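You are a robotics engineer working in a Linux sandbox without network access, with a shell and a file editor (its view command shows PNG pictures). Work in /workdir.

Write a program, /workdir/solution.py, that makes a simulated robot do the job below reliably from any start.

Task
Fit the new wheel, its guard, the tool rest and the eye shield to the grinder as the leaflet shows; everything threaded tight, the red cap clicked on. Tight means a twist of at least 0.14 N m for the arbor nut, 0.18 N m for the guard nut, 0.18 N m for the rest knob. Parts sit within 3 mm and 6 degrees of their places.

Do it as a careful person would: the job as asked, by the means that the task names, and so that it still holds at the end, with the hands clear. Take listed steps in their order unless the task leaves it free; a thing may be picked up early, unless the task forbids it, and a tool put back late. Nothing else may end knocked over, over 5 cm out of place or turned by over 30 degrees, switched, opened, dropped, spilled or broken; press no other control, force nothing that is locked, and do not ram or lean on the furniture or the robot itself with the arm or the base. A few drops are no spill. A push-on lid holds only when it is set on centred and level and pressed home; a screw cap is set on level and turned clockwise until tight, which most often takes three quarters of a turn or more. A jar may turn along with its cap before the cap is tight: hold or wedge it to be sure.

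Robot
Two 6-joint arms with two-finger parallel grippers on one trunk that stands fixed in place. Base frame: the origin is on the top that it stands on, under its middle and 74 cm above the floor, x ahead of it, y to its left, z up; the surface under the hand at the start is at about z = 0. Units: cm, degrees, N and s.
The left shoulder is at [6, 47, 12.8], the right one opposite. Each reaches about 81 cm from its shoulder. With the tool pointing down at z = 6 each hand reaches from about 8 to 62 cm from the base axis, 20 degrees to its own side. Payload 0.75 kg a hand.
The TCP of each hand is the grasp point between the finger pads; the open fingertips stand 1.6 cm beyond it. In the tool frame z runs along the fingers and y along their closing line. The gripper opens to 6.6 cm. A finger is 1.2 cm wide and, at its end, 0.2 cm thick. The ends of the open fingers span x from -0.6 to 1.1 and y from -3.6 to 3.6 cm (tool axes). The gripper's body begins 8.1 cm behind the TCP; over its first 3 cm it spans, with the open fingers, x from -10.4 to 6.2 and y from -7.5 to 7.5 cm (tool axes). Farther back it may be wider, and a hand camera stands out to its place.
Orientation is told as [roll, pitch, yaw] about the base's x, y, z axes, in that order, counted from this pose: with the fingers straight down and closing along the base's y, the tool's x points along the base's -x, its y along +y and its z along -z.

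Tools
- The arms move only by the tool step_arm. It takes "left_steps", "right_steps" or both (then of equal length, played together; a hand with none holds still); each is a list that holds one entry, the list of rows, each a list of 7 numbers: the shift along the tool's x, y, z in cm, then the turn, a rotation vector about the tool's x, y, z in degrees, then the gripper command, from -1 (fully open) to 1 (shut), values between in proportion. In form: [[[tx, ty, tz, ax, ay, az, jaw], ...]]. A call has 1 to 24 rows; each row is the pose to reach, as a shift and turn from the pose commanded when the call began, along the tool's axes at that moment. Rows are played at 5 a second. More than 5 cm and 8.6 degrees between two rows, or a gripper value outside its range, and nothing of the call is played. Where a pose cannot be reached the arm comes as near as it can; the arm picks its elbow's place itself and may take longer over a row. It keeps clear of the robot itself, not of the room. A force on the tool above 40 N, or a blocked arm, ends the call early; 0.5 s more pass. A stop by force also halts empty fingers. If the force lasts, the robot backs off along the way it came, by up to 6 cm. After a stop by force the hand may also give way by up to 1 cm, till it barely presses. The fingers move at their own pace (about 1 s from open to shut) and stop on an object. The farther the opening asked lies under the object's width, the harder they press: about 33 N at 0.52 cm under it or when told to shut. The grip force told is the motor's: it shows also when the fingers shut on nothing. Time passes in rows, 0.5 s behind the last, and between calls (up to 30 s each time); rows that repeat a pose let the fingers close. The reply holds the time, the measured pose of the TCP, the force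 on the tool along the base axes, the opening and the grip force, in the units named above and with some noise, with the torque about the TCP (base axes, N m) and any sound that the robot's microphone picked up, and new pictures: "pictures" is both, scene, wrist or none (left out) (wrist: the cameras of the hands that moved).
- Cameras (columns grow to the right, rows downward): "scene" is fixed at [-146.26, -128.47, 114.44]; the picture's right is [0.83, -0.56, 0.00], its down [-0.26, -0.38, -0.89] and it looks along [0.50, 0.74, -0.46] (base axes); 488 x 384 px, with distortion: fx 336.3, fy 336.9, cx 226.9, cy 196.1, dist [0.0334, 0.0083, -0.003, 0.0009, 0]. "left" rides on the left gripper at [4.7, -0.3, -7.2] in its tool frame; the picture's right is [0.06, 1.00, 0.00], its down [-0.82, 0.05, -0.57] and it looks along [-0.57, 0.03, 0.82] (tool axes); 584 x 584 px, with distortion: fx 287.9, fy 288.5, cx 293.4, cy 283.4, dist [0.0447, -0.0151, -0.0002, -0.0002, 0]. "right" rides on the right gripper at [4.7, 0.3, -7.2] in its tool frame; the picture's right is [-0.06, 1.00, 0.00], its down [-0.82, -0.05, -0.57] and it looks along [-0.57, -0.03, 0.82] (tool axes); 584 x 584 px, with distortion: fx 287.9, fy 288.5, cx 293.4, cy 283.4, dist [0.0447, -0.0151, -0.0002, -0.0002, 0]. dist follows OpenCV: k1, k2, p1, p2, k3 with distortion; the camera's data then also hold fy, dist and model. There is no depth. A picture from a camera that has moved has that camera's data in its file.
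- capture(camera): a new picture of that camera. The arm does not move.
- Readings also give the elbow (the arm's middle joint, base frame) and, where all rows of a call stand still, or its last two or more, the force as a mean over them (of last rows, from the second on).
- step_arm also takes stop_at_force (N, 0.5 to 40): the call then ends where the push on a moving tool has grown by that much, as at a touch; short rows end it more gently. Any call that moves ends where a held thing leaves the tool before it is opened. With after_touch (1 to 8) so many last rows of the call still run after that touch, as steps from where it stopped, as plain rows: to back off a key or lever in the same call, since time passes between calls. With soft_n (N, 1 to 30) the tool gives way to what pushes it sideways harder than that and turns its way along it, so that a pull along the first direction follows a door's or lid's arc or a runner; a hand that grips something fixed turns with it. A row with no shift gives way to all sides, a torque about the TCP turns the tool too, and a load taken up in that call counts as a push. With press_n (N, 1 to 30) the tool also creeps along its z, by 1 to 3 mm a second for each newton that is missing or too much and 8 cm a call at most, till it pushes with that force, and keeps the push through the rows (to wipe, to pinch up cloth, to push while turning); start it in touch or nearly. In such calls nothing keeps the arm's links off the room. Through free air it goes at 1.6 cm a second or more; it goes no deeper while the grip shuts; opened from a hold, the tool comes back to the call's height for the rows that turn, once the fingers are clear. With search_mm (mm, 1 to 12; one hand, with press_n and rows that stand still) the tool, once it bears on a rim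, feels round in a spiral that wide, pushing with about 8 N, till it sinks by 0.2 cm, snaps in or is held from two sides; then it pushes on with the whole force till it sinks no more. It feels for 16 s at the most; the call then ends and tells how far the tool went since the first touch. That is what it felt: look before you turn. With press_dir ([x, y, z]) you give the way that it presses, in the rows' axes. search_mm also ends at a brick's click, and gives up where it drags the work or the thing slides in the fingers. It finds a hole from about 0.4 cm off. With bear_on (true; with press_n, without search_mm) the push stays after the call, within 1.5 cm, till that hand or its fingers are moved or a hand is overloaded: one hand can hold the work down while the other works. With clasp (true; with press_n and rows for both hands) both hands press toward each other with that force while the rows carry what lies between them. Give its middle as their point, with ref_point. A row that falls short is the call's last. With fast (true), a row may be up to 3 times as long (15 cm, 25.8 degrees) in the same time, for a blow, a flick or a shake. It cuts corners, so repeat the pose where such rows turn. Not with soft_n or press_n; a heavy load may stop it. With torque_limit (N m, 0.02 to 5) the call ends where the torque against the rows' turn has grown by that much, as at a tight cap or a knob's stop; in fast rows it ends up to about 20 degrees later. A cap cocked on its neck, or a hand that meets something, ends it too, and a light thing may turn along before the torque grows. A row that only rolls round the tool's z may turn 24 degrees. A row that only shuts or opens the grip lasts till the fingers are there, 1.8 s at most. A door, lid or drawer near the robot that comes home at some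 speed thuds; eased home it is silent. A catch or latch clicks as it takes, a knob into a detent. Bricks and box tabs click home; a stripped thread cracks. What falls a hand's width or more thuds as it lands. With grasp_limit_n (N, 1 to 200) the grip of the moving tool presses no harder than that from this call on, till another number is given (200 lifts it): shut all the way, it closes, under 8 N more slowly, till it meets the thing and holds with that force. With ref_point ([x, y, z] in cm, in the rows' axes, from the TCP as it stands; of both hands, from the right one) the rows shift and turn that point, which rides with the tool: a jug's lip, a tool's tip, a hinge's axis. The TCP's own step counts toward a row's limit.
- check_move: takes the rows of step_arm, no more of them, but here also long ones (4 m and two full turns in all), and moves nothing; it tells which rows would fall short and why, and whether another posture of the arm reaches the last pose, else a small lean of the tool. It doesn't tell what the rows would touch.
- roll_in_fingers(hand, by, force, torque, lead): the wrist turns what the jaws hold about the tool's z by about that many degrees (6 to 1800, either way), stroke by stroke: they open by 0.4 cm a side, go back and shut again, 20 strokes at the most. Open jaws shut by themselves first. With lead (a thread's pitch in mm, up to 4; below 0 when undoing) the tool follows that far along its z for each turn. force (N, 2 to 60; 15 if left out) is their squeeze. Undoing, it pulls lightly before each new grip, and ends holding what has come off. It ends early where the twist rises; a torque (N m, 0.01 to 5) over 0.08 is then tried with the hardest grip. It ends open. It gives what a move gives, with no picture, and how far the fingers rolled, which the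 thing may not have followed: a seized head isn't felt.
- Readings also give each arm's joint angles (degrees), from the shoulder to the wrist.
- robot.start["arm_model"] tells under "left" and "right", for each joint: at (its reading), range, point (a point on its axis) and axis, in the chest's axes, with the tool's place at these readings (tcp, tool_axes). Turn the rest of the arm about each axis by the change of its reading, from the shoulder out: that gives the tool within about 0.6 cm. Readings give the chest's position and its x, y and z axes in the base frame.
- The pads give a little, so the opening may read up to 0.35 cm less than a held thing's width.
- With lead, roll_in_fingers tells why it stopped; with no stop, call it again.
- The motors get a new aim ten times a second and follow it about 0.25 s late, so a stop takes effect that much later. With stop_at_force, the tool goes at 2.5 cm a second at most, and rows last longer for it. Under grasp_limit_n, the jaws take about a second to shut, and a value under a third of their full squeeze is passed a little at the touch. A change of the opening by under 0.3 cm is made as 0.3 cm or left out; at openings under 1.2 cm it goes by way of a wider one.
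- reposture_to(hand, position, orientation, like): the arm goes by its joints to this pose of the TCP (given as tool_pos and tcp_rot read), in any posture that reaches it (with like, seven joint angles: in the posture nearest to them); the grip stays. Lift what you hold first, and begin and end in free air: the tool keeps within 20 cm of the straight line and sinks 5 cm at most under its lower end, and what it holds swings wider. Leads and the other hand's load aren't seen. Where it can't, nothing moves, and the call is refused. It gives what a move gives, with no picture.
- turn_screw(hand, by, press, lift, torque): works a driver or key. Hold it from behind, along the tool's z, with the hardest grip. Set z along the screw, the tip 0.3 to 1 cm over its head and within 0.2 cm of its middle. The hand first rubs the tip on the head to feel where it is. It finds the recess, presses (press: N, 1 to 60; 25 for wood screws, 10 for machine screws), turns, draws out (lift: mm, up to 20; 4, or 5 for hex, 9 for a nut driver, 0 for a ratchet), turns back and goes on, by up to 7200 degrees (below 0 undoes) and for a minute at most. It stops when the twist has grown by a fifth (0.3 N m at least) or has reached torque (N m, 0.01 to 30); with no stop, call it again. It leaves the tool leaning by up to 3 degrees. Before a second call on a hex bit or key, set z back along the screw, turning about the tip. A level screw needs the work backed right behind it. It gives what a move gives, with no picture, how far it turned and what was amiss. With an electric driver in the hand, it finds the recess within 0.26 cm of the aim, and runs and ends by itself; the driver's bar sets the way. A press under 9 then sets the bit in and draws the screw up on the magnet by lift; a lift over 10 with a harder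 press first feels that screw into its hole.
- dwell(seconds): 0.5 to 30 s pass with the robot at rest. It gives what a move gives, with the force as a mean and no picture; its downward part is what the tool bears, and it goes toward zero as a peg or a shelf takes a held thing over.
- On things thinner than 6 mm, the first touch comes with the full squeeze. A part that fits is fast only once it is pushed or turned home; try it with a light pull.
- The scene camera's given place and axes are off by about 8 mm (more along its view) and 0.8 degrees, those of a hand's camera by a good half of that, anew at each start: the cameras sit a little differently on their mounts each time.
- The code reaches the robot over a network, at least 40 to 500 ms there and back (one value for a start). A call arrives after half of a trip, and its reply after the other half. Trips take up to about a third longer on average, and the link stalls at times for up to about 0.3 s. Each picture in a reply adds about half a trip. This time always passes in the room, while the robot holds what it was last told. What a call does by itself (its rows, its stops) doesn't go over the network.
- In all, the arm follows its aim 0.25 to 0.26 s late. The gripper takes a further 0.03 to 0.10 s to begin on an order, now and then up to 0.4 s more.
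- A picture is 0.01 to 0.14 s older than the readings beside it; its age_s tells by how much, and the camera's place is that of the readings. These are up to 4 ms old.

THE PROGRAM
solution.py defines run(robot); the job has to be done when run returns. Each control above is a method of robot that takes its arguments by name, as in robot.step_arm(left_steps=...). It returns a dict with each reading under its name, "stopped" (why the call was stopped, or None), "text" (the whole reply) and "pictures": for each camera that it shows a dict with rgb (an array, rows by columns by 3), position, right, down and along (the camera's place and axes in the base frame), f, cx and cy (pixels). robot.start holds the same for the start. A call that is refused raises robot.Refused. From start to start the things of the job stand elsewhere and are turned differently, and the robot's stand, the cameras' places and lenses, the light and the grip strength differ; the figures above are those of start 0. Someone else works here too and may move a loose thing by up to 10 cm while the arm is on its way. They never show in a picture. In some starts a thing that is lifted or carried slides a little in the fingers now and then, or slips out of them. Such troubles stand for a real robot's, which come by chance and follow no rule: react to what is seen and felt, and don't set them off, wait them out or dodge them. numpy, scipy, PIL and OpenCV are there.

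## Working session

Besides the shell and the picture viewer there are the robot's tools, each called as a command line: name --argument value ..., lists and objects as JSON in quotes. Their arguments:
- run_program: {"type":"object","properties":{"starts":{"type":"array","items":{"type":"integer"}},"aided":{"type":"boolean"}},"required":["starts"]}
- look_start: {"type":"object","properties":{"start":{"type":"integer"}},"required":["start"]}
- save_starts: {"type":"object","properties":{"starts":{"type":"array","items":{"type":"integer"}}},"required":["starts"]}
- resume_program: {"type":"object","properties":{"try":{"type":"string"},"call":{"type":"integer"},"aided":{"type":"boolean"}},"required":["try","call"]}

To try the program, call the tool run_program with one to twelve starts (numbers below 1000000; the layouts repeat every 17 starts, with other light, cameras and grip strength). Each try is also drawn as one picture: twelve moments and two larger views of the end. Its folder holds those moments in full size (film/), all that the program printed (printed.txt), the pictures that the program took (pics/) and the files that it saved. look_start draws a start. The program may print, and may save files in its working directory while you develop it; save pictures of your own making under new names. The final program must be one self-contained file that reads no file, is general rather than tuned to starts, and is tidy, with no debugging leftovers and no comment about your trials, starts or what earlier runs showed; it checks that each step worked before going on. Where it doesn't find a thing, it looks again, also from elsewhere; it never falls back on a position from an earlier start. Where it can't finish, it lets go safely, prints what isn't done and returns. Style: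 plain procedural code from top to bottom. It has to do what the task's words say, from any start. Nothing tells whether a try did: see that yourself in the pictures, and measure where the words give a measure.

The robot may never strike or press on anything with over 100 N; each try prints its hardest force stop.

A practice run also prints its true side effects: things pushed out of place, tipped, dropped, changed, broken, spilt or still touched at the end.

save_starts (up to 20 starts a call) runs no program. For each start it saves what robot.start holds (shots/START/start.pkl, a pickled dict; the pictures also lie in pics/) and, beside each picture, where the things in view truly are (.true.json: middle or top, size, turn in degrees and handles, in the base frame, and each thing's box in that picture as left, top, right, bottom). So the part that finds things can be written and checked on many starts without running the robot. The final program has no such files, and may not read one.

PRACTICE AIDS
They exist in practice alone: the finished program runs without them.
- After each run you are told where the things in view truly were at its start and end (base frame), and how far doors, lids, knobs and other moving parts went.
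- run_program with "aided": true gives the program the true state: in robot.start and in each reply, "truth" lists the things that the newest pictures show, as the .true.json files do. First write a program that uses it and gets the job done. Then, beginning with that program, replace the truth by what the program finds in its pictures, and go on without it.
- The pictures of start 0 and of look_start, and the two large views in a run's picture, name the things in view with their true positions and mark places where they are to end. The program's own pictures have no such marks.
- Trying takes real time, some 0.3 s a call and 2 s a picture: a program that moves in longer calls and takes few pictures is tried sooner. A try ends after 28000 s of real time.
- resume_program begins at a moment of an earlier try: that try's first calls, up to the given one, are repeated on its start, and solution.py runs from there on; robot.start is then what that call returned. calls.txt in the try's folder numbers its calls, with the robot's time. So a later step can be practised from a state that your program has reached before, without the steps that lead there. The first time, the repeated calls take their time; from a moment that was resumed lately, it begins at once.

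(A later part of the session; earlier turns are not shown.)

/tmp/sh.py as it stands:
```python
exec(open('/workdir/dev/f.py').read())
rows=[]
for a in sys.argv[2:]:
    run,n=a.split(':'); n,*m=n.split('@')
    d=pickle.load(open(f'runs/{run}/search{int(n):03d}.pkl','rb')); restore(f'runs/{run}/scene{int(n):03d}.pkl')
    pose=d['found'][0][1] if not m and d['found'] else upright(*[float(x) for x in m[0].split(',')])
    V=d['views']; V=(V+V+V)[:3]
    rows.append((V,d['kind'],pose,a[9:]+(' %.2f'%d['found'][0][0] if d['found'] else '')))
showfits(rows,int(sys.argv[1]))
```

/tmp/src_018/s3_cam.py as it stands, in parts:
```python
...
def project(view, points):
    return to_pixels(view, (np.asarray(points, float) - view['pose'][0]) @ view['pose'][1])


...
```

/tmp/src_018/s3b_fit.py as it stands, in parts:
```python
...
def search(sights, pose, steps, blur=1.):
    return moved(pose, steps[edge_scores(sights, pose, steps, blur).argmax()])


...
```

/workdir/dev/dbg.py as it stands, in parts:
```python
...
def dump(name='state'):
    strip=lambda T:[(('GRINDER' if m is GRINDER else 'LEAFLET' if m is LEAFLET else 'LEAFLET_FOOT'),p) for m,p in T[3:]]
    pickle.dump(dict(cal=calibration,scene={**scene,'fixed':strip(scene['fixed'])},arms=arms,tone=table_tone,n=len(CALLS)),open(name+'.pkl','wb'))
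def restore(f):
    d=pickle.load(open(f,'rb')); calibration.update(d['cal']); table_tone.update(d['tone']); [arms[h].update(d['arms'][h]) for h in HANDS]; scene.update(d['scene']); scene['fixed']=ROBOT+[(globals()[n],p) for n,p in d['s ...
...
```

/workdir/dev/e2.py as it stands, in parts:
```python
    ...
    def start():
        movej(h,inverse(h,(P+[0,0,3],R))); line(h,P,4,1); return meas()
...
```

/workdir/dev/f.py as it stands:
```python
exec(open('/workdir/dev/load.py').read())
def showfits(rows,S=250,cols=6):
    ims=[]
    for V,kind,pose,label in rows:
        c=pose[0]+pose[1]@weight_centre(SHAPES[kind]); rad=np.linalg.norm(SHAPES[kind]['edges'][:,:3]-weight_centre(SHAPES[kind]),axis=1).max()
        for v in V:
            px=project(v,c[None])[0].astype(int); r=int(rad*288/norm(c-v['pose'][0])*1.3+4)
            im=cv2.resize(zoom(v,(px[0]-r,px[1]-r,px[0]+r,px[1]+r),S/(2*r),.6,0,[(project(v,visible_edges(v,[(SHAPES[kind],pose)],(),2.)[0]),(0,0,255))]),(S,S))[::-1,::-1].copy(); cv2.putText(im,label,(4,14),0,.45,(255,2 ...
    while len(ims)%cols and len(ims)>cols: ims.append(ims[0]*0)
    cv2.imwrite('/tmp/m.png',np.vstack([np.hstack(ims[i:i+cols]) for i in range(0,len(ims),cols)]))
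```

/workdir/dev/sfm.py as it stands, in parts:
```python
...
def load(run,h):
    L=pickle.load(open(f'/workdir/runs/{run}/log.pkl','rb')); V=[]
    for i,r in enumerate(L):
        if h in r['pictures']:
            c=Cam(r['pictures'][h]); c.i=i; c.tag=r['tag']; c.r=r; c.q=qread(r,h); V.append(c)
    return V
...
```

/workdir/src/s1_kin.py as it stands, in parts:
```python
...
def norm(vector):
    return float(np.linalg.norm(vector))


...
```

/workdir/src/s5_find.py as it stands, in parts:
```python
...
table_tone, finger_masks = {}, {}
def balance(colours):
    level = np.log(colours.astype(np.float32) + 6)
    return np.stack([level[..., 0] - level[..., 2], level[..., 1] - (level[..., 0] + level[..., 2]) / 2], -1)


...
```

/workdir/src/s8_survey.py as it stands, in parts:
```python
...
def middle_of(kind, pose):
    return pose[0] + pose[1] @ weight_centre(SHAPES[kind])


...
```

```bash
cd /workdir; cat src/s3b_fit.py src/s3_cam.py; sed -n 1,139p src/s2a_solids.py
```

```text
# ----------------------------------------------------------------------------- fitting models to edges

# Weighs a change of colour more than one of brightness.
COLOUR_WEIGHTS = np.float32(np.eye(3) * 3 - 2 / 3) / np.float32(math.sqrt(3))


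def visible_edges(view, things, others=(), spacing=3., most=2000):
    """Points and tangents of the things' edges that the view should show, some pixels apart."""
    eye, found = view['pose'][0], []
    for shape, (origin, axes) in things:
        edges = shape['edges']
        sight = (eye - origin) @ axes - edges[:, :3]
        first, second = (sight * edges[:, 6:9]).sum(1) > 0, (sight * edges[:, 9:12]).sum(1) > 0
        edges = edges[np.where(edges[:, 12] > 0, first != second, first | second)]
        points, tangents = origin + edges[:, :3] @ axes.T, edges[:, 3:6] @ axes.T
        pixels = project(view, points)
        length = np.linalg.norm(project(view, points + EDGE_STEP * tangents) - pixels, axis=1) * in_picture(view, pixels)
        keep = np.diff(np.floor(np.cumsum(np.minimum(length, spacing)) / spacing), prepend=0) > 0
        lift = .025 * (edges[keep, 6:9] + edges[keep, 9:12] * (1, 1, 0) + (0, 0, .5)) @ axes.T
        found.append(np.c_[points[keep], tangents[keep], points[keep] + lift])
    found = np.vstack(found)
    found = found[np.linspace(0, len(found) - 1, min(most, len(found))).astype(int)]
    found = found[~behind_fingers(view, found[:, :3])]
    found = found[~hidden_by(list(things) + list(others), found[:, 6:], eye)]
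    return found[:, :3], found[:, 3:6]


def edge_normals(view, points, tangents):
    pixels = project(view, points)
    along = project(view, points + .02 * tangents) - pixels
    return pixels, along[:, ::-1] * (1, -1) / (np.linalg.norm(along, axis=1)[:, None] + 1e-9)


def plainness(strength):
    """From the square of a relative change in colour, how plain an edge is, from 0 to 1."""
    return strength / (strength + .11 ** 2)


def edge_peaks(view, pixels, normals, reach):
    """For each point, the three plainest edges across it: their offsets in pixels and their weights."""
    steps = np.arange(-reach - 1.5, reach + 1.6, .5)
    lines = pixels[:, None] + steps[None, :, None] * normals[:, None]
    beside = normals[:, None, ::-1] * (1, -1)
    colours = sum(sample(view['rgb'], lines + shift * beside).astype(np.float32) for shift in (-1.6, -.55, .55, 1.6)) / 4
    change = (colours[:, 4:] - colours[:, :-4]) @ COLOUR_WEIGHTS
    size = np.sqrt(np.einsum('ijk,ijk->ij', change, change))
    weight = plainness((size / ((colours[:, 4:] + colours[:, :-4]) @ np.full(3, 1 / 6) + 14)) ** 2) * in_picture(view, lines[:, 2:-2], 2)
    before, here, after = size[:, :-2], size[:, 1:-1], size[:, 2:]
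    weight = weight[:, 1:-1] * ((here > before) & (here >= after))
    offset = steps[3:-3] + .25 * np.clip((before - after) / np.minimum(before - 2 * here + after, -1e-6), -1, 1)
    best = np.argsort(-weight * np.exp(-(offset / reach) ** 2), axis=1)[:, :3]
    return np.take_along_axis(offset, best, 1), np.take_along_axis(weight, best, 1)


def moved(pose, step):
    """The pose shifted and turned about its own origin."""
    return pose[0] + step[:3], rot_vec(step[3:]) @ pose[1]


def pixel_slopes(view, points, centre):
    """How the points' pixels move for each of the six steps of a body that turns about centre."""
    pixels = project(view, points)
    shift = np.stack([project(view, points + .01 * unit) - pixels for unit in np.eye(3)], -1) / .01
    return np.concatenate([shift, np.radians(np.cross((points - centre)[:, None], shift))], -1)


def refine(sights, pose, spread, reaches=(4., 2.5, 1.5), prior=None):
    """Pulls a body onto the edges in its pictures.

    sights holds (view, points, tangents) for the body at pose; spread tells how unsure each of its six
    steps from prior is (or, as rows, by which steps it is likely to be off). Returns the pose, how well the edges agree (0 to 1), and the steps' covariance.
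    """
    sights = [(view, (points - pose[0]) @ pose[1], tangents @ pose[1]) for view, points, tangents in sights if len(points)]
    ways = np.diag(spread) if np.ndim(spread) == 1 else spread
    prior, stiffness = prior or pose, np.linalg.inv(ways.T @ ways + 1e-8 * np.eye(6))
    if not sights:
        return pose, 0., np.linalg.inv(stiffness)
    for reach in reaches:
        parts = []
        for view, points, tangents in sights:
            points = pose[0] + points @ pose[1].T
            pixels, normals = edge_normals(view, points, tangents @ pose[1].T)
            parts.append((np.einsum('ni,nik->nk', normals, pixel_slopes(view, points, pose[0])), *edge_peaks(view, pixels, normals, reach + 1)))
        slopes, offsets, weights = [np.vstack(column) for column in zip(*parts)]
        step, so_far = np.zeros(6), pose_error(pose, prior)
        for blur in np.maximum(np.array([.6, .6, .45, .45, .35, .35]) * reach, .6):
            miss = offsets - (slopes @ step)[:, None]
            share = weights * np.exp(-.5 * (miss / blur) ** 2)
            agreement = (weights * np.exp(-.5 * (miss / .9) ** 2)).max(1).mean()
            share /= share.sum(1, keepdims=True) + .25
            normal = slopes.T @ (slopes * share.sum(1)[:, None]) / (2 * blur) ** 2 + stiffness
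            step = step + np.linalg.solve(normal, slopes.T @ (share * miss).sum(1) / (2 * blur) ** 2 - stiffness @ (so_far + step))
        pose = moved(pose, step)
    return pose, float(agreement), np.linalg.inv(normal)


def edge_maps(view, low, high, blur):
    """Plainness of edges in eight directions, for a window of the picture."""
    window = cv2.GaussianBlur(view['rgb'][low[1]:high[1], low[0]:high[0]].astype(np.float32), (0, 0), .8)
    across, down = [cv2.transform(cv2.Sobel(window, -1, *order, scale=.3), COLOUR_WEIGHTS) for order in ((1, 0), (0, 1))]
    total = np.ones((1, 3), np.float32)
    level = (cv2.transform(window, total) / 3 + 14) ** 2
    xx, xy, yy = [cv2.transform(a * b, total) / level for a, b in ((across, across), (across, down), (down, down))]
    maps = [plainness(xx * math.cos(a) ** 2 + xy * math.sin(2 * a) + yy * math.sin(a) ** 2) for a in np.arange(8) * math.pi / 8]
    maps = [np.maximum(maps[k] - .7 * maps[(k + 4) % 8], 0) for k in range(8)]
    return np.stack([cv2.GaussianBlur(layer, (0, 0), blur) for layer in maps])


def edge_scores(sights, pose, steps, blur):
    """Scores many small steps of a body by the edges under its outline."""
    total, count = np.zeros(len(steps)), 0
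    for view, points, tangents in sights:
        if len(points) < 4:
            continue
        pixels, normals = edge_normals(view, points, tangents)
        layer = np.round(np.arctan2(normals[:, 1], normals[:, 0]) * 8 / math.pi).astype(int) % 8
        spots = (pixel_slopes(view, points, pose[0]).astype(np.float32) @ steps.T.astype(np.float32) + pixels[..., None].astype(np.float32) + .5).astype(np.int32)
        columns, rows = np.clip(spots[:, 0], 0, view['rgb'].shape[1] - 1), np.clip(spots[:, 1], 0, view['rgb'].shape[0] - 1)
        low = max(columns.min() - 4, 0), max(rows.min() - 4, 0)
        maps = edge_maps(view, low, (columns.max() + 5, rows.max() + 5), blur)
        total += maps[layer[:, None], rows - low[1], columns - low[0]].sum(0)
        count += len(points)
    return total / max(count, 1)


def search(sights, pose, steps, blur=1.):
    return moved(pose, steps[edge_scores(sights, pose, steps, blur).argmax()])


def home_in(sights, pose, ways):
    """Searches at random, from coarse to fine; the rows of ways are the steps by which the body is likely to be off."""
    chance, best = np.random.default_rng(0), np.zeros((1, len(ways)))
    for blur, width in ((2.5, 1.), (1.8, .4), (1.3, .2), (1., .09)):
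        draws = np.repeat(best, 2500 // len(best), 0)
        draws = np.vstack([best, draws + width * chance.normal(size=draws.shape)])
        scores = edge_scores(sights, pose, draws @ ways, blur)
        best = draws[np.argsort(.004 * (draws ** 2).sum(1) - scores / (scores.max() + 1e-9))[:25]]
    return moved(pose, best[0] @ ways)


def step_grid(*axes):
    """All combinations of steps; each axis is (reach, step), or None where the body does not move."""
    values = [np.arange(-round(a[0] / a[1]), round(a[0] / a[1]) + 1) * a[1] if a else [0.] for a in axes + (None,) * (6 - len(axes))]
    grid = np.stack(np.meshgrid(*values), -1).reshape(-1, 6)
    return grid[np.argsort(np.abs(grid).sum(1), kind='stable')]


def sights_of(views, things, others=(), spacing=3.):
    return [(view, *visible_edges(view, things, others, spacing)) for view in views]
# ----------------------------------------------------------------------------- pictures

def make_view(hand, q, opening, picture):
    """A hand camera's picture with its lens, the arm's state and the camera's true pose."""
    view = {'hand': hand, 'q': q, 'opening': opening, 'rgb': np.asarray(picture['rgb'], np.uint8),
            'focal': np.array([picture['f'], picture.get('fy', picture['f'])], float),
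            'centre': np.array([picture['cx'], picture['cy']], float),
            'dist': np.array(picture.get('dist', np.zeros(5)), float)}
    pose_view(view)
    return view


def pose_view(view):
    view['tool'] = true_tool(view['hand'], view['q'])
    view['pose'] = true_camera(view['hand'], view['q'])


def to_pixels(view, local):
    """Pixels of points given in the camera's frame; points behind it land far outside the picture."""
    depth = np.maximum(local[..., 2], .3)
    x, y = np.clip(local[..., 0] / depth, -1.6, 1.6), np.clip(local[..., 1] / depth, -1.6, 1.6)
    k1, k2, p1, p2, k3 = view['dist']
    r2 = np.minimum(x * x + y * y, 2.3)
    gain = 1 + r2 * (k1 + r2 * (k2 + r2 * k3))
    pixels = np.stack([x * gain + 2 * p1 * x * y + p2 * (r2 + 2 * x * x), y * gain + p1 * (r2 + 2 * y * y) + 2 * p2 * x * y], -1)
    return np.where(local[..., 2:] > .3, pixels * view['focal'] + view['centre'], -999.)


def project(view, points):
    return to_pixels(view, (np.asarray(points, float) - view['pose'][0]) @ view['pose'][1])


def local_rays(view, pixels):
    lens = np.array([[view['focal'][0], 0, view['centre'][0]], [0, view['focal'][1], view['centre'][1]], [0, 0, 1.]])
    flat = cv2.undistortPoints(np.asarray(pixels, float).reshape(-1, 1, 2), lens, view['dist']).reshape(-1, 2)
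    return np.c_[flat, np.ones(len(flat))]


def hit_level(camera, rays, height):
    """Where rays of a camera, given in its own frame, meet a level plane."""
    rays = rays @ camera[1].T
    return camera[0] + rays * ((height - camera[0][2]) / np.minimum(rays[:, 2], -1e-3))[:, None]


def in_picture(view, pixels, margin=4):
    rows, columns = view['rgb'].shape[:2]
    return ((pixels[..., 0] > margin) & (pixels[..., 0] < columns - 1 - margin)
            & (pixels[..., 1] > margin) & (pixels[..., 1] < rows - 1 - margin))


def sample(image, pixels, mode=cv2.INTER_LINEAR):
    """Values of an image at a two-dimensional array of pixels."""
    return cv2.remap(image, np.ascontiguousarray(pixels, np.float32), None, mode, borderMode=cv2.BORDER_CONSTANT)


def level_grid(low, high, step, height):
    x, y = np.meshgrid(np.arange(low[0], high[0], step, dtype=np.float32), np.arange(low[1], high[1], step, dtype=np.float32))
    return np.dstack([x, y, np.full_like(x, height)])




# ----------------------------------------------------------------------------- solids
# A model is a set of upright prisms with points along their edges. A thing is a pair (model, pose).

EDGE_STEP, FIELD_STEP, FIELD_REACH = .1, .08, 4.


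def circle(radius, x=0., y=0., first=0., last=360.):
    sides = 20 if radius < .7 else 32 if radius < 3 else 64
    angles = np.radians(np.linspace(first, last, math.ceil(sides * abs(last - first) / 360) + 1))
    return np.c_[x + radius * np.cos(angles), y + radius * np.sin(angles)][:-1 if last - first == 360 else None]


def rectangle(x0, x1, y0, y1):
    return np.array([[x0, y0], [x1, y0], [x1, y1], [x0, y1]], float)


def turned(outline, angle):
    return np.asarray(outline, float) @ rot_z(angle)[:2, :2].T


def lug(angle, root, root_width, tip, tip_radius):
    """An arm that runs outward at an angle and ends in a round tip."""
    return turned(np.vstack([[root, -root_width / 2], circle(tip_radius, tip, 0., -90., 90.), [root, root_width / 2]]), angle)


def prism(outline, bottom, top, *holes, seen=True, rounded=False):
    """Unseen prisms hide things and get in the way, but their edges are not looked for; rounded ones show no upper edge."""
    loops = [np.asarray(loop, float) for loop in (outline,) + holes]
    loops = [loop if (cv2.contourArea(loop.astype(np.float32), True) > 0) == (i == 0) else loop[::-1] for i, loop in enumerate(loops)]
    return {'loops': loops, 'start': np.vstack(loops), 'end': np.vstack([np.roll(loop, -1, 0) for loop in loops]),
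            'low': np.r_[loops[0].min(0), bottom], 'high': np.r_[loops[0].max(0), top], 'seen': seen, 'rounded': rounded}


def ring(outer, inner, bottom, top):
    return prism(circle(outer / 2), bottom, top, circle(inner / 2))


def cuts_prism(solid, points, ends):
    """Which of the lines from points to ends pass through the prism."""
    way = ends - points
    rise = np.where(np.abs(way[:, 2]) < 1e-6, 1e-6, way[:, 2])
    at_bottom, at_top = np.clip((solid['low'][2] - points[:, 2]) / rise, 0, 1), np.clip((solid['high'][2] - points[:, 2]) / rise, 0, 1)
    a, b = points[:, :2] + at_bottom[:, None] * way[:, :2], points[:, :2] + at_top[:, None] * way[:, :2]
    cut = (at_bottom != at_top) & (np.maximum(a, b) > solid['low'][:2]).all(1) & (np.minimum(a, b) < solid['high'][:2]).all(1)
    if cut.any():
        a, u = a[cut], (b - a)[cut] + (1e-6, 1.3e-6)
        across = np.c_[-u[:, 1], u[:, 0]]
        own = (across * a).sum(1)[:, None]
        side_start, side_end = across @ solid['start'].T - own, across @ solid['end'].T - own
        line, edge = np.nonzero((side_start > 0) != (side_end > 0))
        share = side_start[line, edge] / (side_start[line, edge] - side_end[line, edge])
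        crossing = solid['start'][edge] + share[:, None] * (solid['end'] - solid['start'])[edge]
        along = ((crossing - a[line]) * u[line]).sum(1) / (u[line] ** 2).sum(1)
        cut[cut] = (np.bincount(line, (along > 0) & (along < 1), len(a)) > 0) | (np.bincount(line, along > 0, len(a)) % 2 == 1)
    return cut


def prism_edges(solid):
    """Rows of point, tangent, the normals of the two faces that meet there, and whether they meet smoothly."""
    rows, bottom, top = [], solid['low'][2], solid['high'][2]
    heights = np.linspace(bottom, top, 2 * max(1, round((top - bottom) / EDGE_STEP + .01)) + 1)[1::2]
    for loop in solid['loops']:
        sides = np.c_[np.roll(loop, -1, 0) - loop, np.zeros(len(loop))]
        lengths = np.linalg.norm(sides, axis=1)
        tangents = sides / lengths[:, None]
        normals = np.cross(tangents, UP)
        run = np.r_[0, np.cumsum(lengths)]
        spots = np.linspace(0, run[-1], 2 * max(12, round(run[-1] / EDGE_STEP + .01)) + 1)[1::2] - 1e-3
        side = np.searchsorted(run, spots) - 1
        flat = loop[side] + tangents[side, :2] * (spots - run[side])[:, None]
        for height, face in ((bottom, -UP), (top, UP))[:1 if solid['rounded'] else 2]:
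            rows.append(np.c_[flat, np.full(len(flat), height), tangents[side], normals[side], np.tile(face, (len(flat), 1)), np.zeros(len(flat))])
        for corner, normal, before in zip(loop, normals, np.roll(normals, 1, 0)):
            rows.append(np.c_[np.tile(corner, (len(heights), 1)), heights, np.tile(np.r_[UP, normal, before, normal @ before > .85], (len(heights), 1))])
    return np.vstack(rows)


def model(*solids):
    edges = [np.zeros((0, 13))]
    for solid in solids:
        if solid['seen']:
            rows = prism_edges(solid)
            beside = rows[:, :3] + .02 * (rows[:, 6:9] + rows[:, 9:12] * (1, 1, -1))
            edges.append(rows[~np.any([cuts_prism(other, beside, beside + 1e-4) for other in solids], 0)])
    return {'solids': solids, 'edges': np.vstack(edges),
            'low': np.min([solid['low'] for solid in solids], 0), 'high': np.max([solid['high'] for solid in solids], 0)}


def corners_of(*solids):
    return np.vstack([np.c_[solid['loops'][0], np.full(len(solid['loops'][0]), z)] for solid in solids for z in (solid['low'][2], solid['high'][2])])


def weight_centre(shape):
    if 'centre' not in shape:
        points = np.stack(np.meshgrid(*np.linspace(shape['low'], shape['high'], 81)[1::2].T), -1).reshape(-1, 3)
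        shape['centre'] = points[np.any([cuts_prism(solid, points, points + 1e-4) for solid in shape['solids']], 0)].mean(0)
    return shape['centre']


def hidden_by(things, points, eye):
    hidden = np.zeros(len(points), bool)
    for shape, (origin, axes) in things:
        local, local_eye = (points - origin) @ axes, (eye - origin) @ axes
        if len(local) and (np.maximum(local.max(0), local_eye) > shape['low']).all() and (np.minimum(local.min(0), local_eye) < shape['high']).all():
            for solid in shape['solids']:
                hidden |= cuts_prism(solid, local, local_eye)
    return hidden


def outline_field(solid):
    """Signed level distance from the prism's outline, on a grid around it."""
    if 'field' not in solid:
        corner = solid['low'][:2] - FIELD_REACH
        inside = np.zeros(np.ceil((solid['high'][:2] + FIELD_REACH - corner) / FIELD_STEP).astype(int)[::-1] + 2, np.uint8)
        cv2.fillPoly(inside, [np.round((loop - corner) / FIELD_STEP * 16).astype(np.int32) for loop in solid['loops']], 1, shift=4)
        solid['field'] = (cv2.distanceTransform(1 - inside, cv2.DIST_L2, 5) - cv2.distanceTransform(inside, cv2.DIST_L2, 5)) * np.float32(FIELD_STEP)
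    return solid['field']


def distance_to(things, points):
    """Distance of each point from the nearest of the things, up to FIELD_REACH."""
    flat = np.asarray(points, np.float32).reshape(-1, 3)
    x, y, z = flat.T.copy()
    nearest = np.full(len(flat), FIELD_REACH, np.float32)
    for shape, (origin, axes) in things:
        middle, half = origin + axes @ (shape['low'] + shape['high']) / 2, np.abs(axes) @ ((shape['high'] - shape['low']) / 2 + FIELD_REACH)
        middle, half = middle.astype(np.float32), half.astype(np.float32)
        near = np.flatnonzero((np.abs(z - middle[2]) < half[2]) & (np.abs(y - middle[1]) < half[1]) & (np.abs(x - middle[0]) < half[0]))
        local = (flat[near] - origin) @ axes
        for solid in shape['solids'] if len(near) else ():
            close = np.flatnonzero(((local > solid['low'] - FIELD_REACH) & (local < solid['high'] + FIELD_REACH)).all(1))
            cell = ((local[close, :2] - solid['low'][:2] + FIELD_REACH) / FIELD_STEP + .5).astype(int)
            level = outline_field(solid)[cell[:, 1], cell[:, 0]]
            vertical = np.maximum(solid['low'][2] - local[close, 2], local[close, 2] - solid['high'][2])
            distance = np.hypot(np.maximum(level, 0), np.maximum(vertical, 0)) + np.minimum(np.maximum(level, vertical), 0)
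            nearest[near[close]] = np.minimum(nearest[near[close]], distance)
    return nearest.reshape(np.shape(points)[:-1])
```

View /tmp/m.png

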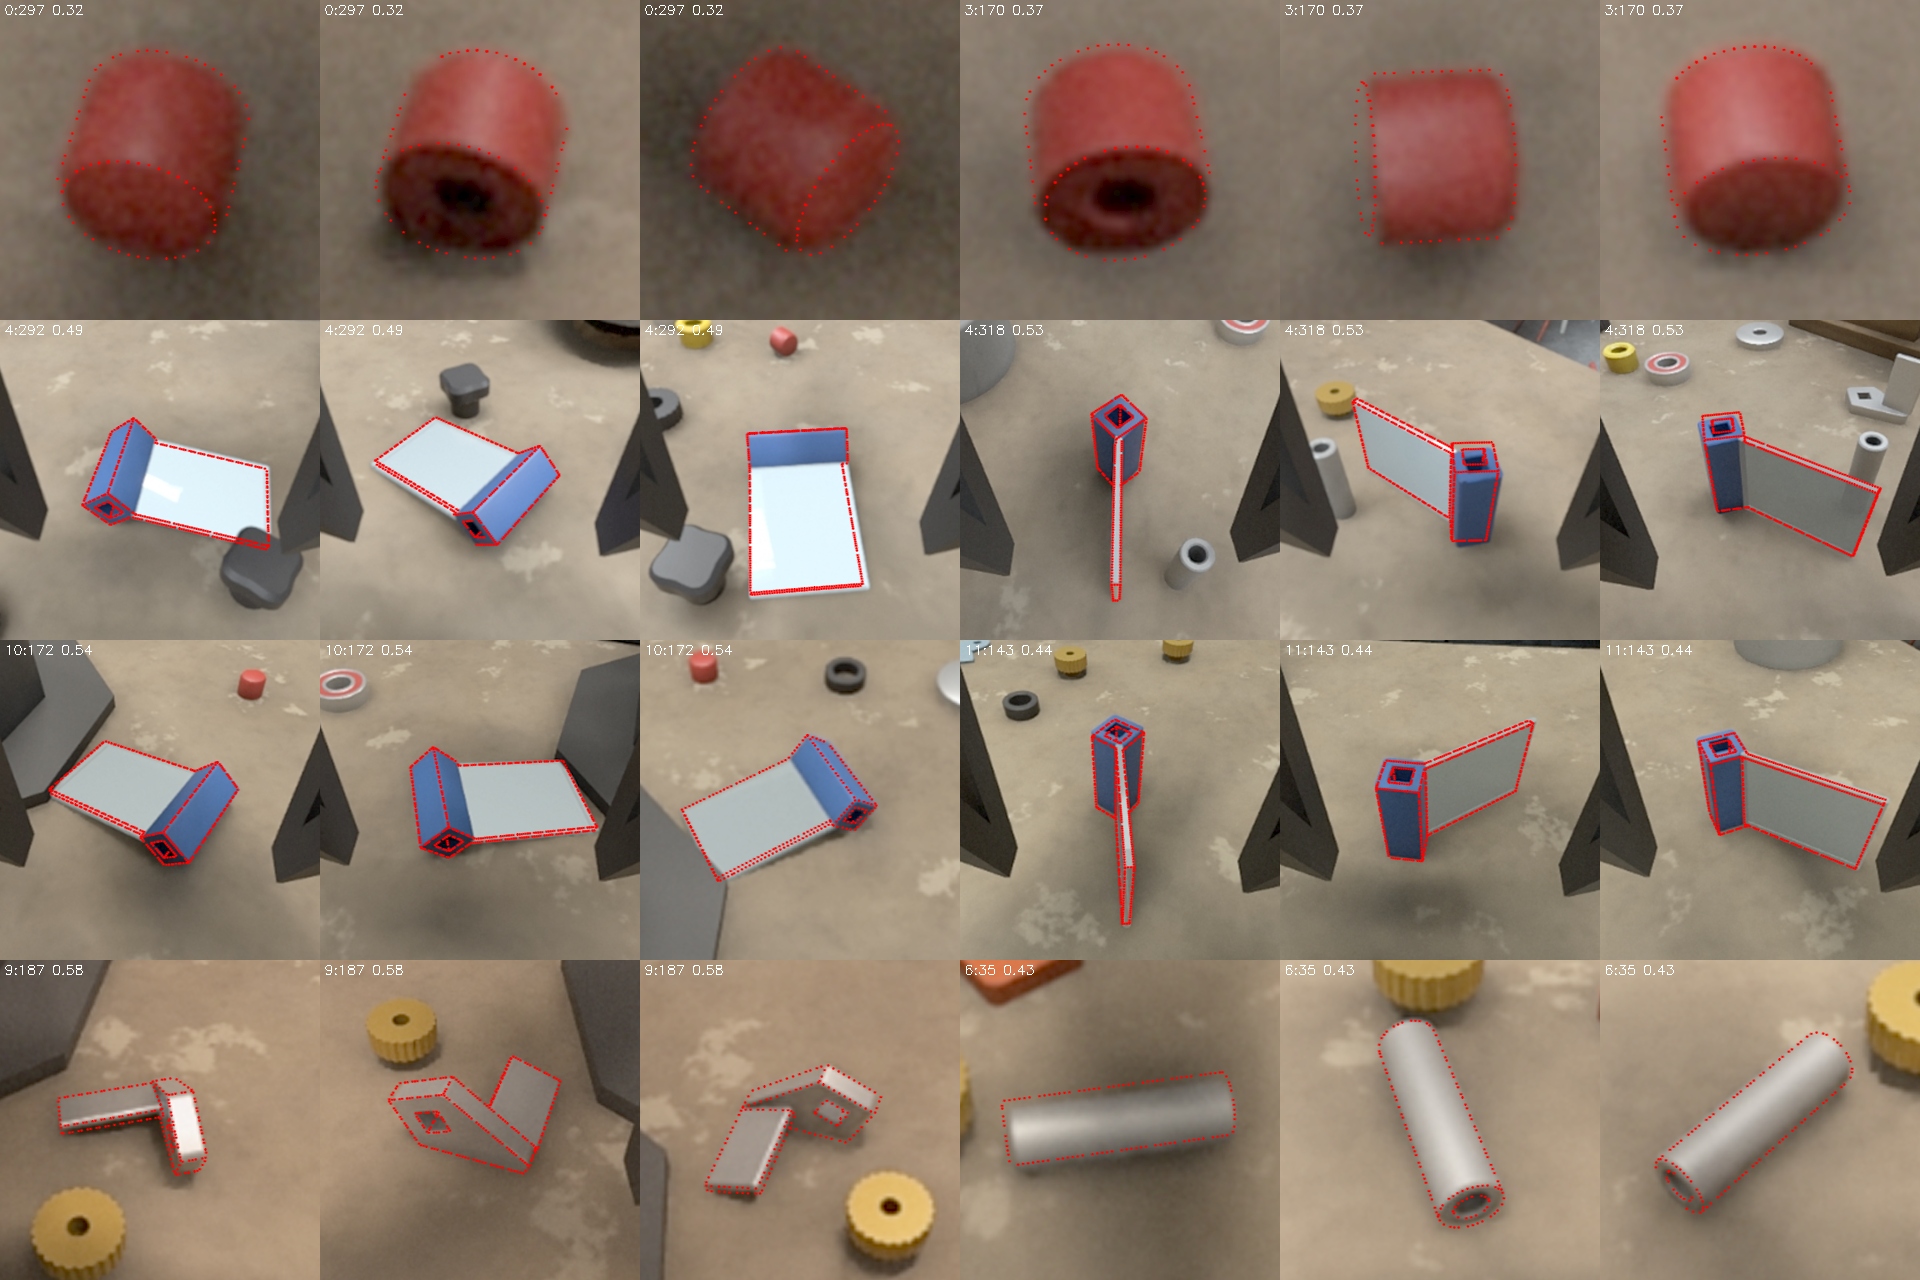

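```bash
cd /workdir; cat > /tmp/a1.py <<'E'
exec(open('/workdir/dev/f.py').read())
from collections import Counter
C=Counter()
for f in sorted(glob.glob('runs/019_start*/search*.pkl')):
    d=pickle.load(open(f,'rb')); T=d['truth']
    if T and d['found']:
        t=min(T,key=lambda t:norm(np.array(t['centre'][:2])-d['found'][0][1][0][:2])); C[d['kind'],round(t['tilt'],-1)]+=1
    else: C[d['kind'],None]+=1
print(sorted(C.items(),key=str))
for a in ['4:292','10:172','11:82','0:297']:
    s,n=a.split(':'); d=pickle.load(open(f'runs/019_start{s}/search{int(n):03d}.pkl','rb')); print(d['truth'][-1])
for a in ['3:298','3:302','8:314','11:192','6:119','11:63']:
    s,n=a.split(':'); d=pickle.load(open(f'runs/019_start{s}/search{int(n):03d}.pkl','rb')); restore(f'runs/019_start{s}/scene{int(n):03d}.pkl')
    c=middle_of(d['kind'],d['found'][0][1])
    for v in d['views']:
        p=project(v,c[None])[0].astype(int); r=int(1.5*288/norm(c-v['pose'][0])); w=v['rgb'][p[1]-r:p[1]+r,p[0]-r:p[0]+r].reshape(-1,3); o=balance(w)-table_tone[v['hand']]; m=o[:,0]>.3
        print(a,np.percentile(o[m],[10,50,90],axis=0).T.ravel(),np.median(w[m],0),end=' | ')
    print()
E
python3 /tmp/a1.py
```

```text
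[(('arbor nut', 0), 4), (('arbor nut', 180), 4), (('arbor nut', 80), 1), (('arbor nut', 90), 4), (('arbor nut', None), 1), (('bearing', 0), 6), (('bearing', 100), 2), (('bearing', 180), 2), (('bearing', 90), 2), (('bearing', None), 1), (('bush', 0), 2), (('bush', 180), 4), (('bush', 90), 2), (('bush', None), 2), (('cap', 100), 1), (('cap', 180), 7), (('cap', 90), 7), (('cap', None), 15), (('collar', 0), 4), (('collar', 180), 6), (('collar', 90), 2), (('collar', None), 2), (('eye shield', 0), 18), (('eye shield', 10), 4), (('eye shield', 110), 1), (('eye shield', 120), 1), (('eye shield', 180), 2), (('eye shield', 40), 2), (('eye shield', 50), 1), (('eye shield', 60), 3), (('eye shield', 80), 1), (('eye shield', 90), 43), (('flange', 0), 12), (('guard back', 0), 2), (('guard back', 10), 3), (('guard nut', 0), 24), (('guard nut', 180), 10), (('guard nut', 20), 2), (('guard nut', 40), 4), (('guard nut', 90), 15), (('guard nut', None), 4), (('knob', 0), 23), (('knob', 10), 1), (('knob', 180), 8), (('knob', 80), 15), (('knob', 90), 15), (('knob', None), 4), (('sleeve', 0), 15), (('sleeve', 180), 5), (('sleeve', 90), 25), (('sleeve', None), 1), (('spark guard', 0), 16), (('spark guard', 70), 1), (('spark guard', 90), 41), (('spark guard', None), 2), (('tool rest', 0), 21), (('tool rest', 140), 2), (('tool rest', 20), 1), (('tool rest', 90), 9), (('tool rest', None), 1), (('wheel', 0), 2), (('wheel', 20), 4)]
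{'name': 'eye shield', 'centre': [13.6, 27.2, 0.7], 'size': [5.6, 6.5, 4.8], 'yaw': 83.0, 'tilt': 90, 'foot_top_z': [-3.6, 5.0]}
{'name': 'eye shield', 'centre': [14.5, 35.0, 0.7], 'size': [5.6, 6.5, 4.8], 'yaw': 121.0, 'tilt': 90, 'foot_top_z': [-3.6, 5.0]}
{'name': 'eye shield', 'centre': [4.7, 11.1, 0.8], 'size': [5.6, 6.5, 4.8], 'yaw': -79.0, 'tilt': 90, 'foot_top_z': [-3.3, 4.9]}
{'name': 'post cap', 'centre': [24.5, -32.3, 0.8], 'size': [1.7, 1.7, 1.4], 'yaw': 30.0, 'tilt': 90, 'foot_top_z': [-0.2, 1.9]}
3:298 [0.51 0.79 1.26 0.19 0.34 0.52] [154.5 124.   46. ] | 3:298 [0.38 0.63 1.83 0.18 0.3  0.64] [181.5 151.5  58. ] | 3:298 [0.52 0.8  1.48 0.19 0.35 0.62] [139.5 112.   41. ] | 
3:302 [0.61 1.19 1.66 0.23 0.5  0.72] [75. 57. 10.] | 3:302 [0.64 1.22 1.68 0.25 0.52 0.71] [88. 68. 16.] | 3:302 [0.62 1.04 1.54 0.21 0.44 0.62] [144. 115.  32.] | 
8:314 [0.6  1.26 1.68 0.23 0.53 0.71] [92. 67. 13.] | 8:314 [0.58 1.11 1.67 0.21 0.46 0.68] [134. 100.  25.] | 8:314 [0.53 0.96 1.61 0.15 0.36 0.61] [111.5  81.   19. ] | 
11:192 [0.64 1.21 1.72 0.26 0.52 0.73] [107.  83.  19.] | 11:192 [0.6  1.14 1.69 0.23 0.48 0.69] [139. 110.  28.] | 11:192 [0.61 1.06 1.67 0.22 0.41 0.64] [125.  98.  24.] | 
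6:119 [0.58 1.05 1.47 0.22 0.45 0.65] [93. 69. 14.] | 6:119 [0.48 1.04 1.54 0.2  0.42 0.66] [154. 116.  23.] | 6:119 [0.68 1.25 1.68 0.27 0.53 0.68] [136. 100.  26.] | 
11:63 [0.57 0.8  1.03 0.15 0.28 0.35] [49. 37. 11.] | 11:63 [0.52 0.69 1.13 0.15 0.23 0.34] [123.  96.  39.] | 11:63 [0.53 0.71 1.16 0.15 0.24 0.34] [133. 104.  42.] | 
```

```bash
cd /workdir; cat > /tmp/a2.py <<'E'
exec(open('/workdir/dev/f.py').read())
import re
IDX=[]
for f in sorted(glob.glob('runs/019_start*/search*.pkl')):
    d=pickle.load(open(f,'rb')); T=d['truth']; s,n=re.findall(r'start(\d+)/search(\d+)',f)[0]
    close=bool(d['views']) and np.mean([norm(v['pose'][0]-np.r_[d['spot'][:2],1]) for v in d['views']])<27.5
    t=min(T,key=lambda t:norm(np.array(t['centre'][:2])-(d['found'][0][1][0][:2] if d['found'] else d['spot'][:2]))) if T else None
    IDX.append(dict(s=int(s),n=int(n),kind=d['kind'],close=close,t=t,f=f))
pickle.dump(IDX,open('/tmp/idx.pkl','wb'))
for k in ['guard nut','knob','cap']:
    print(k,[(f"{i['s']}:{i['n']}",i['t']['tilt']) for i in IDX if i['kind']==k and i['close'] and i['t'] and i['t']['tilt']>20])
E
python3 /tmp/a2.py
```

```text
guard nut [('1:51', 180), ('1:72', 90), ('2:70', 180), ('2:89', 90), ('3:69', 180), ('3:93', 90), ('4:79', 90), ('5:71', 180), ('5:89', 90), ('6:57', 180), ('6:80', 44), ('7:78', 44), ('7:116', 90), ('7:157', 90)]
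knob [('0:87', 90), ('0:144', 76), ('1:202', 180), ('1:223', 76), ('1:276', 90), ('1:299', 76), ('10:207', 90), ('10:281', 90), ('2:326', 90), ('2:345', 76), ('4:134', 90), ('5:259', 180), ('5:277', 76), ('5:334', 90), ('6:338', 180), ('6:358', 76), ('9:148', 76), ('9:262', 180), ('9:281', 90)]
cap [('0:277', 180), ('0:297', 90), ('3:170', 90), ('4:241', 180), ('4:251', 180), ('4:274', 90), ('8:199', 90)]
```

```bash
cd /workdir; python3 /tmp/sh.py 260 019_start1:51 019_start2:70 019_start6:80 019_start7:78 019_start2:89 019_start7:116 019_start1:202 019_start5:334 019_start0:144 019_start0:277
```

```text
(no output)
```

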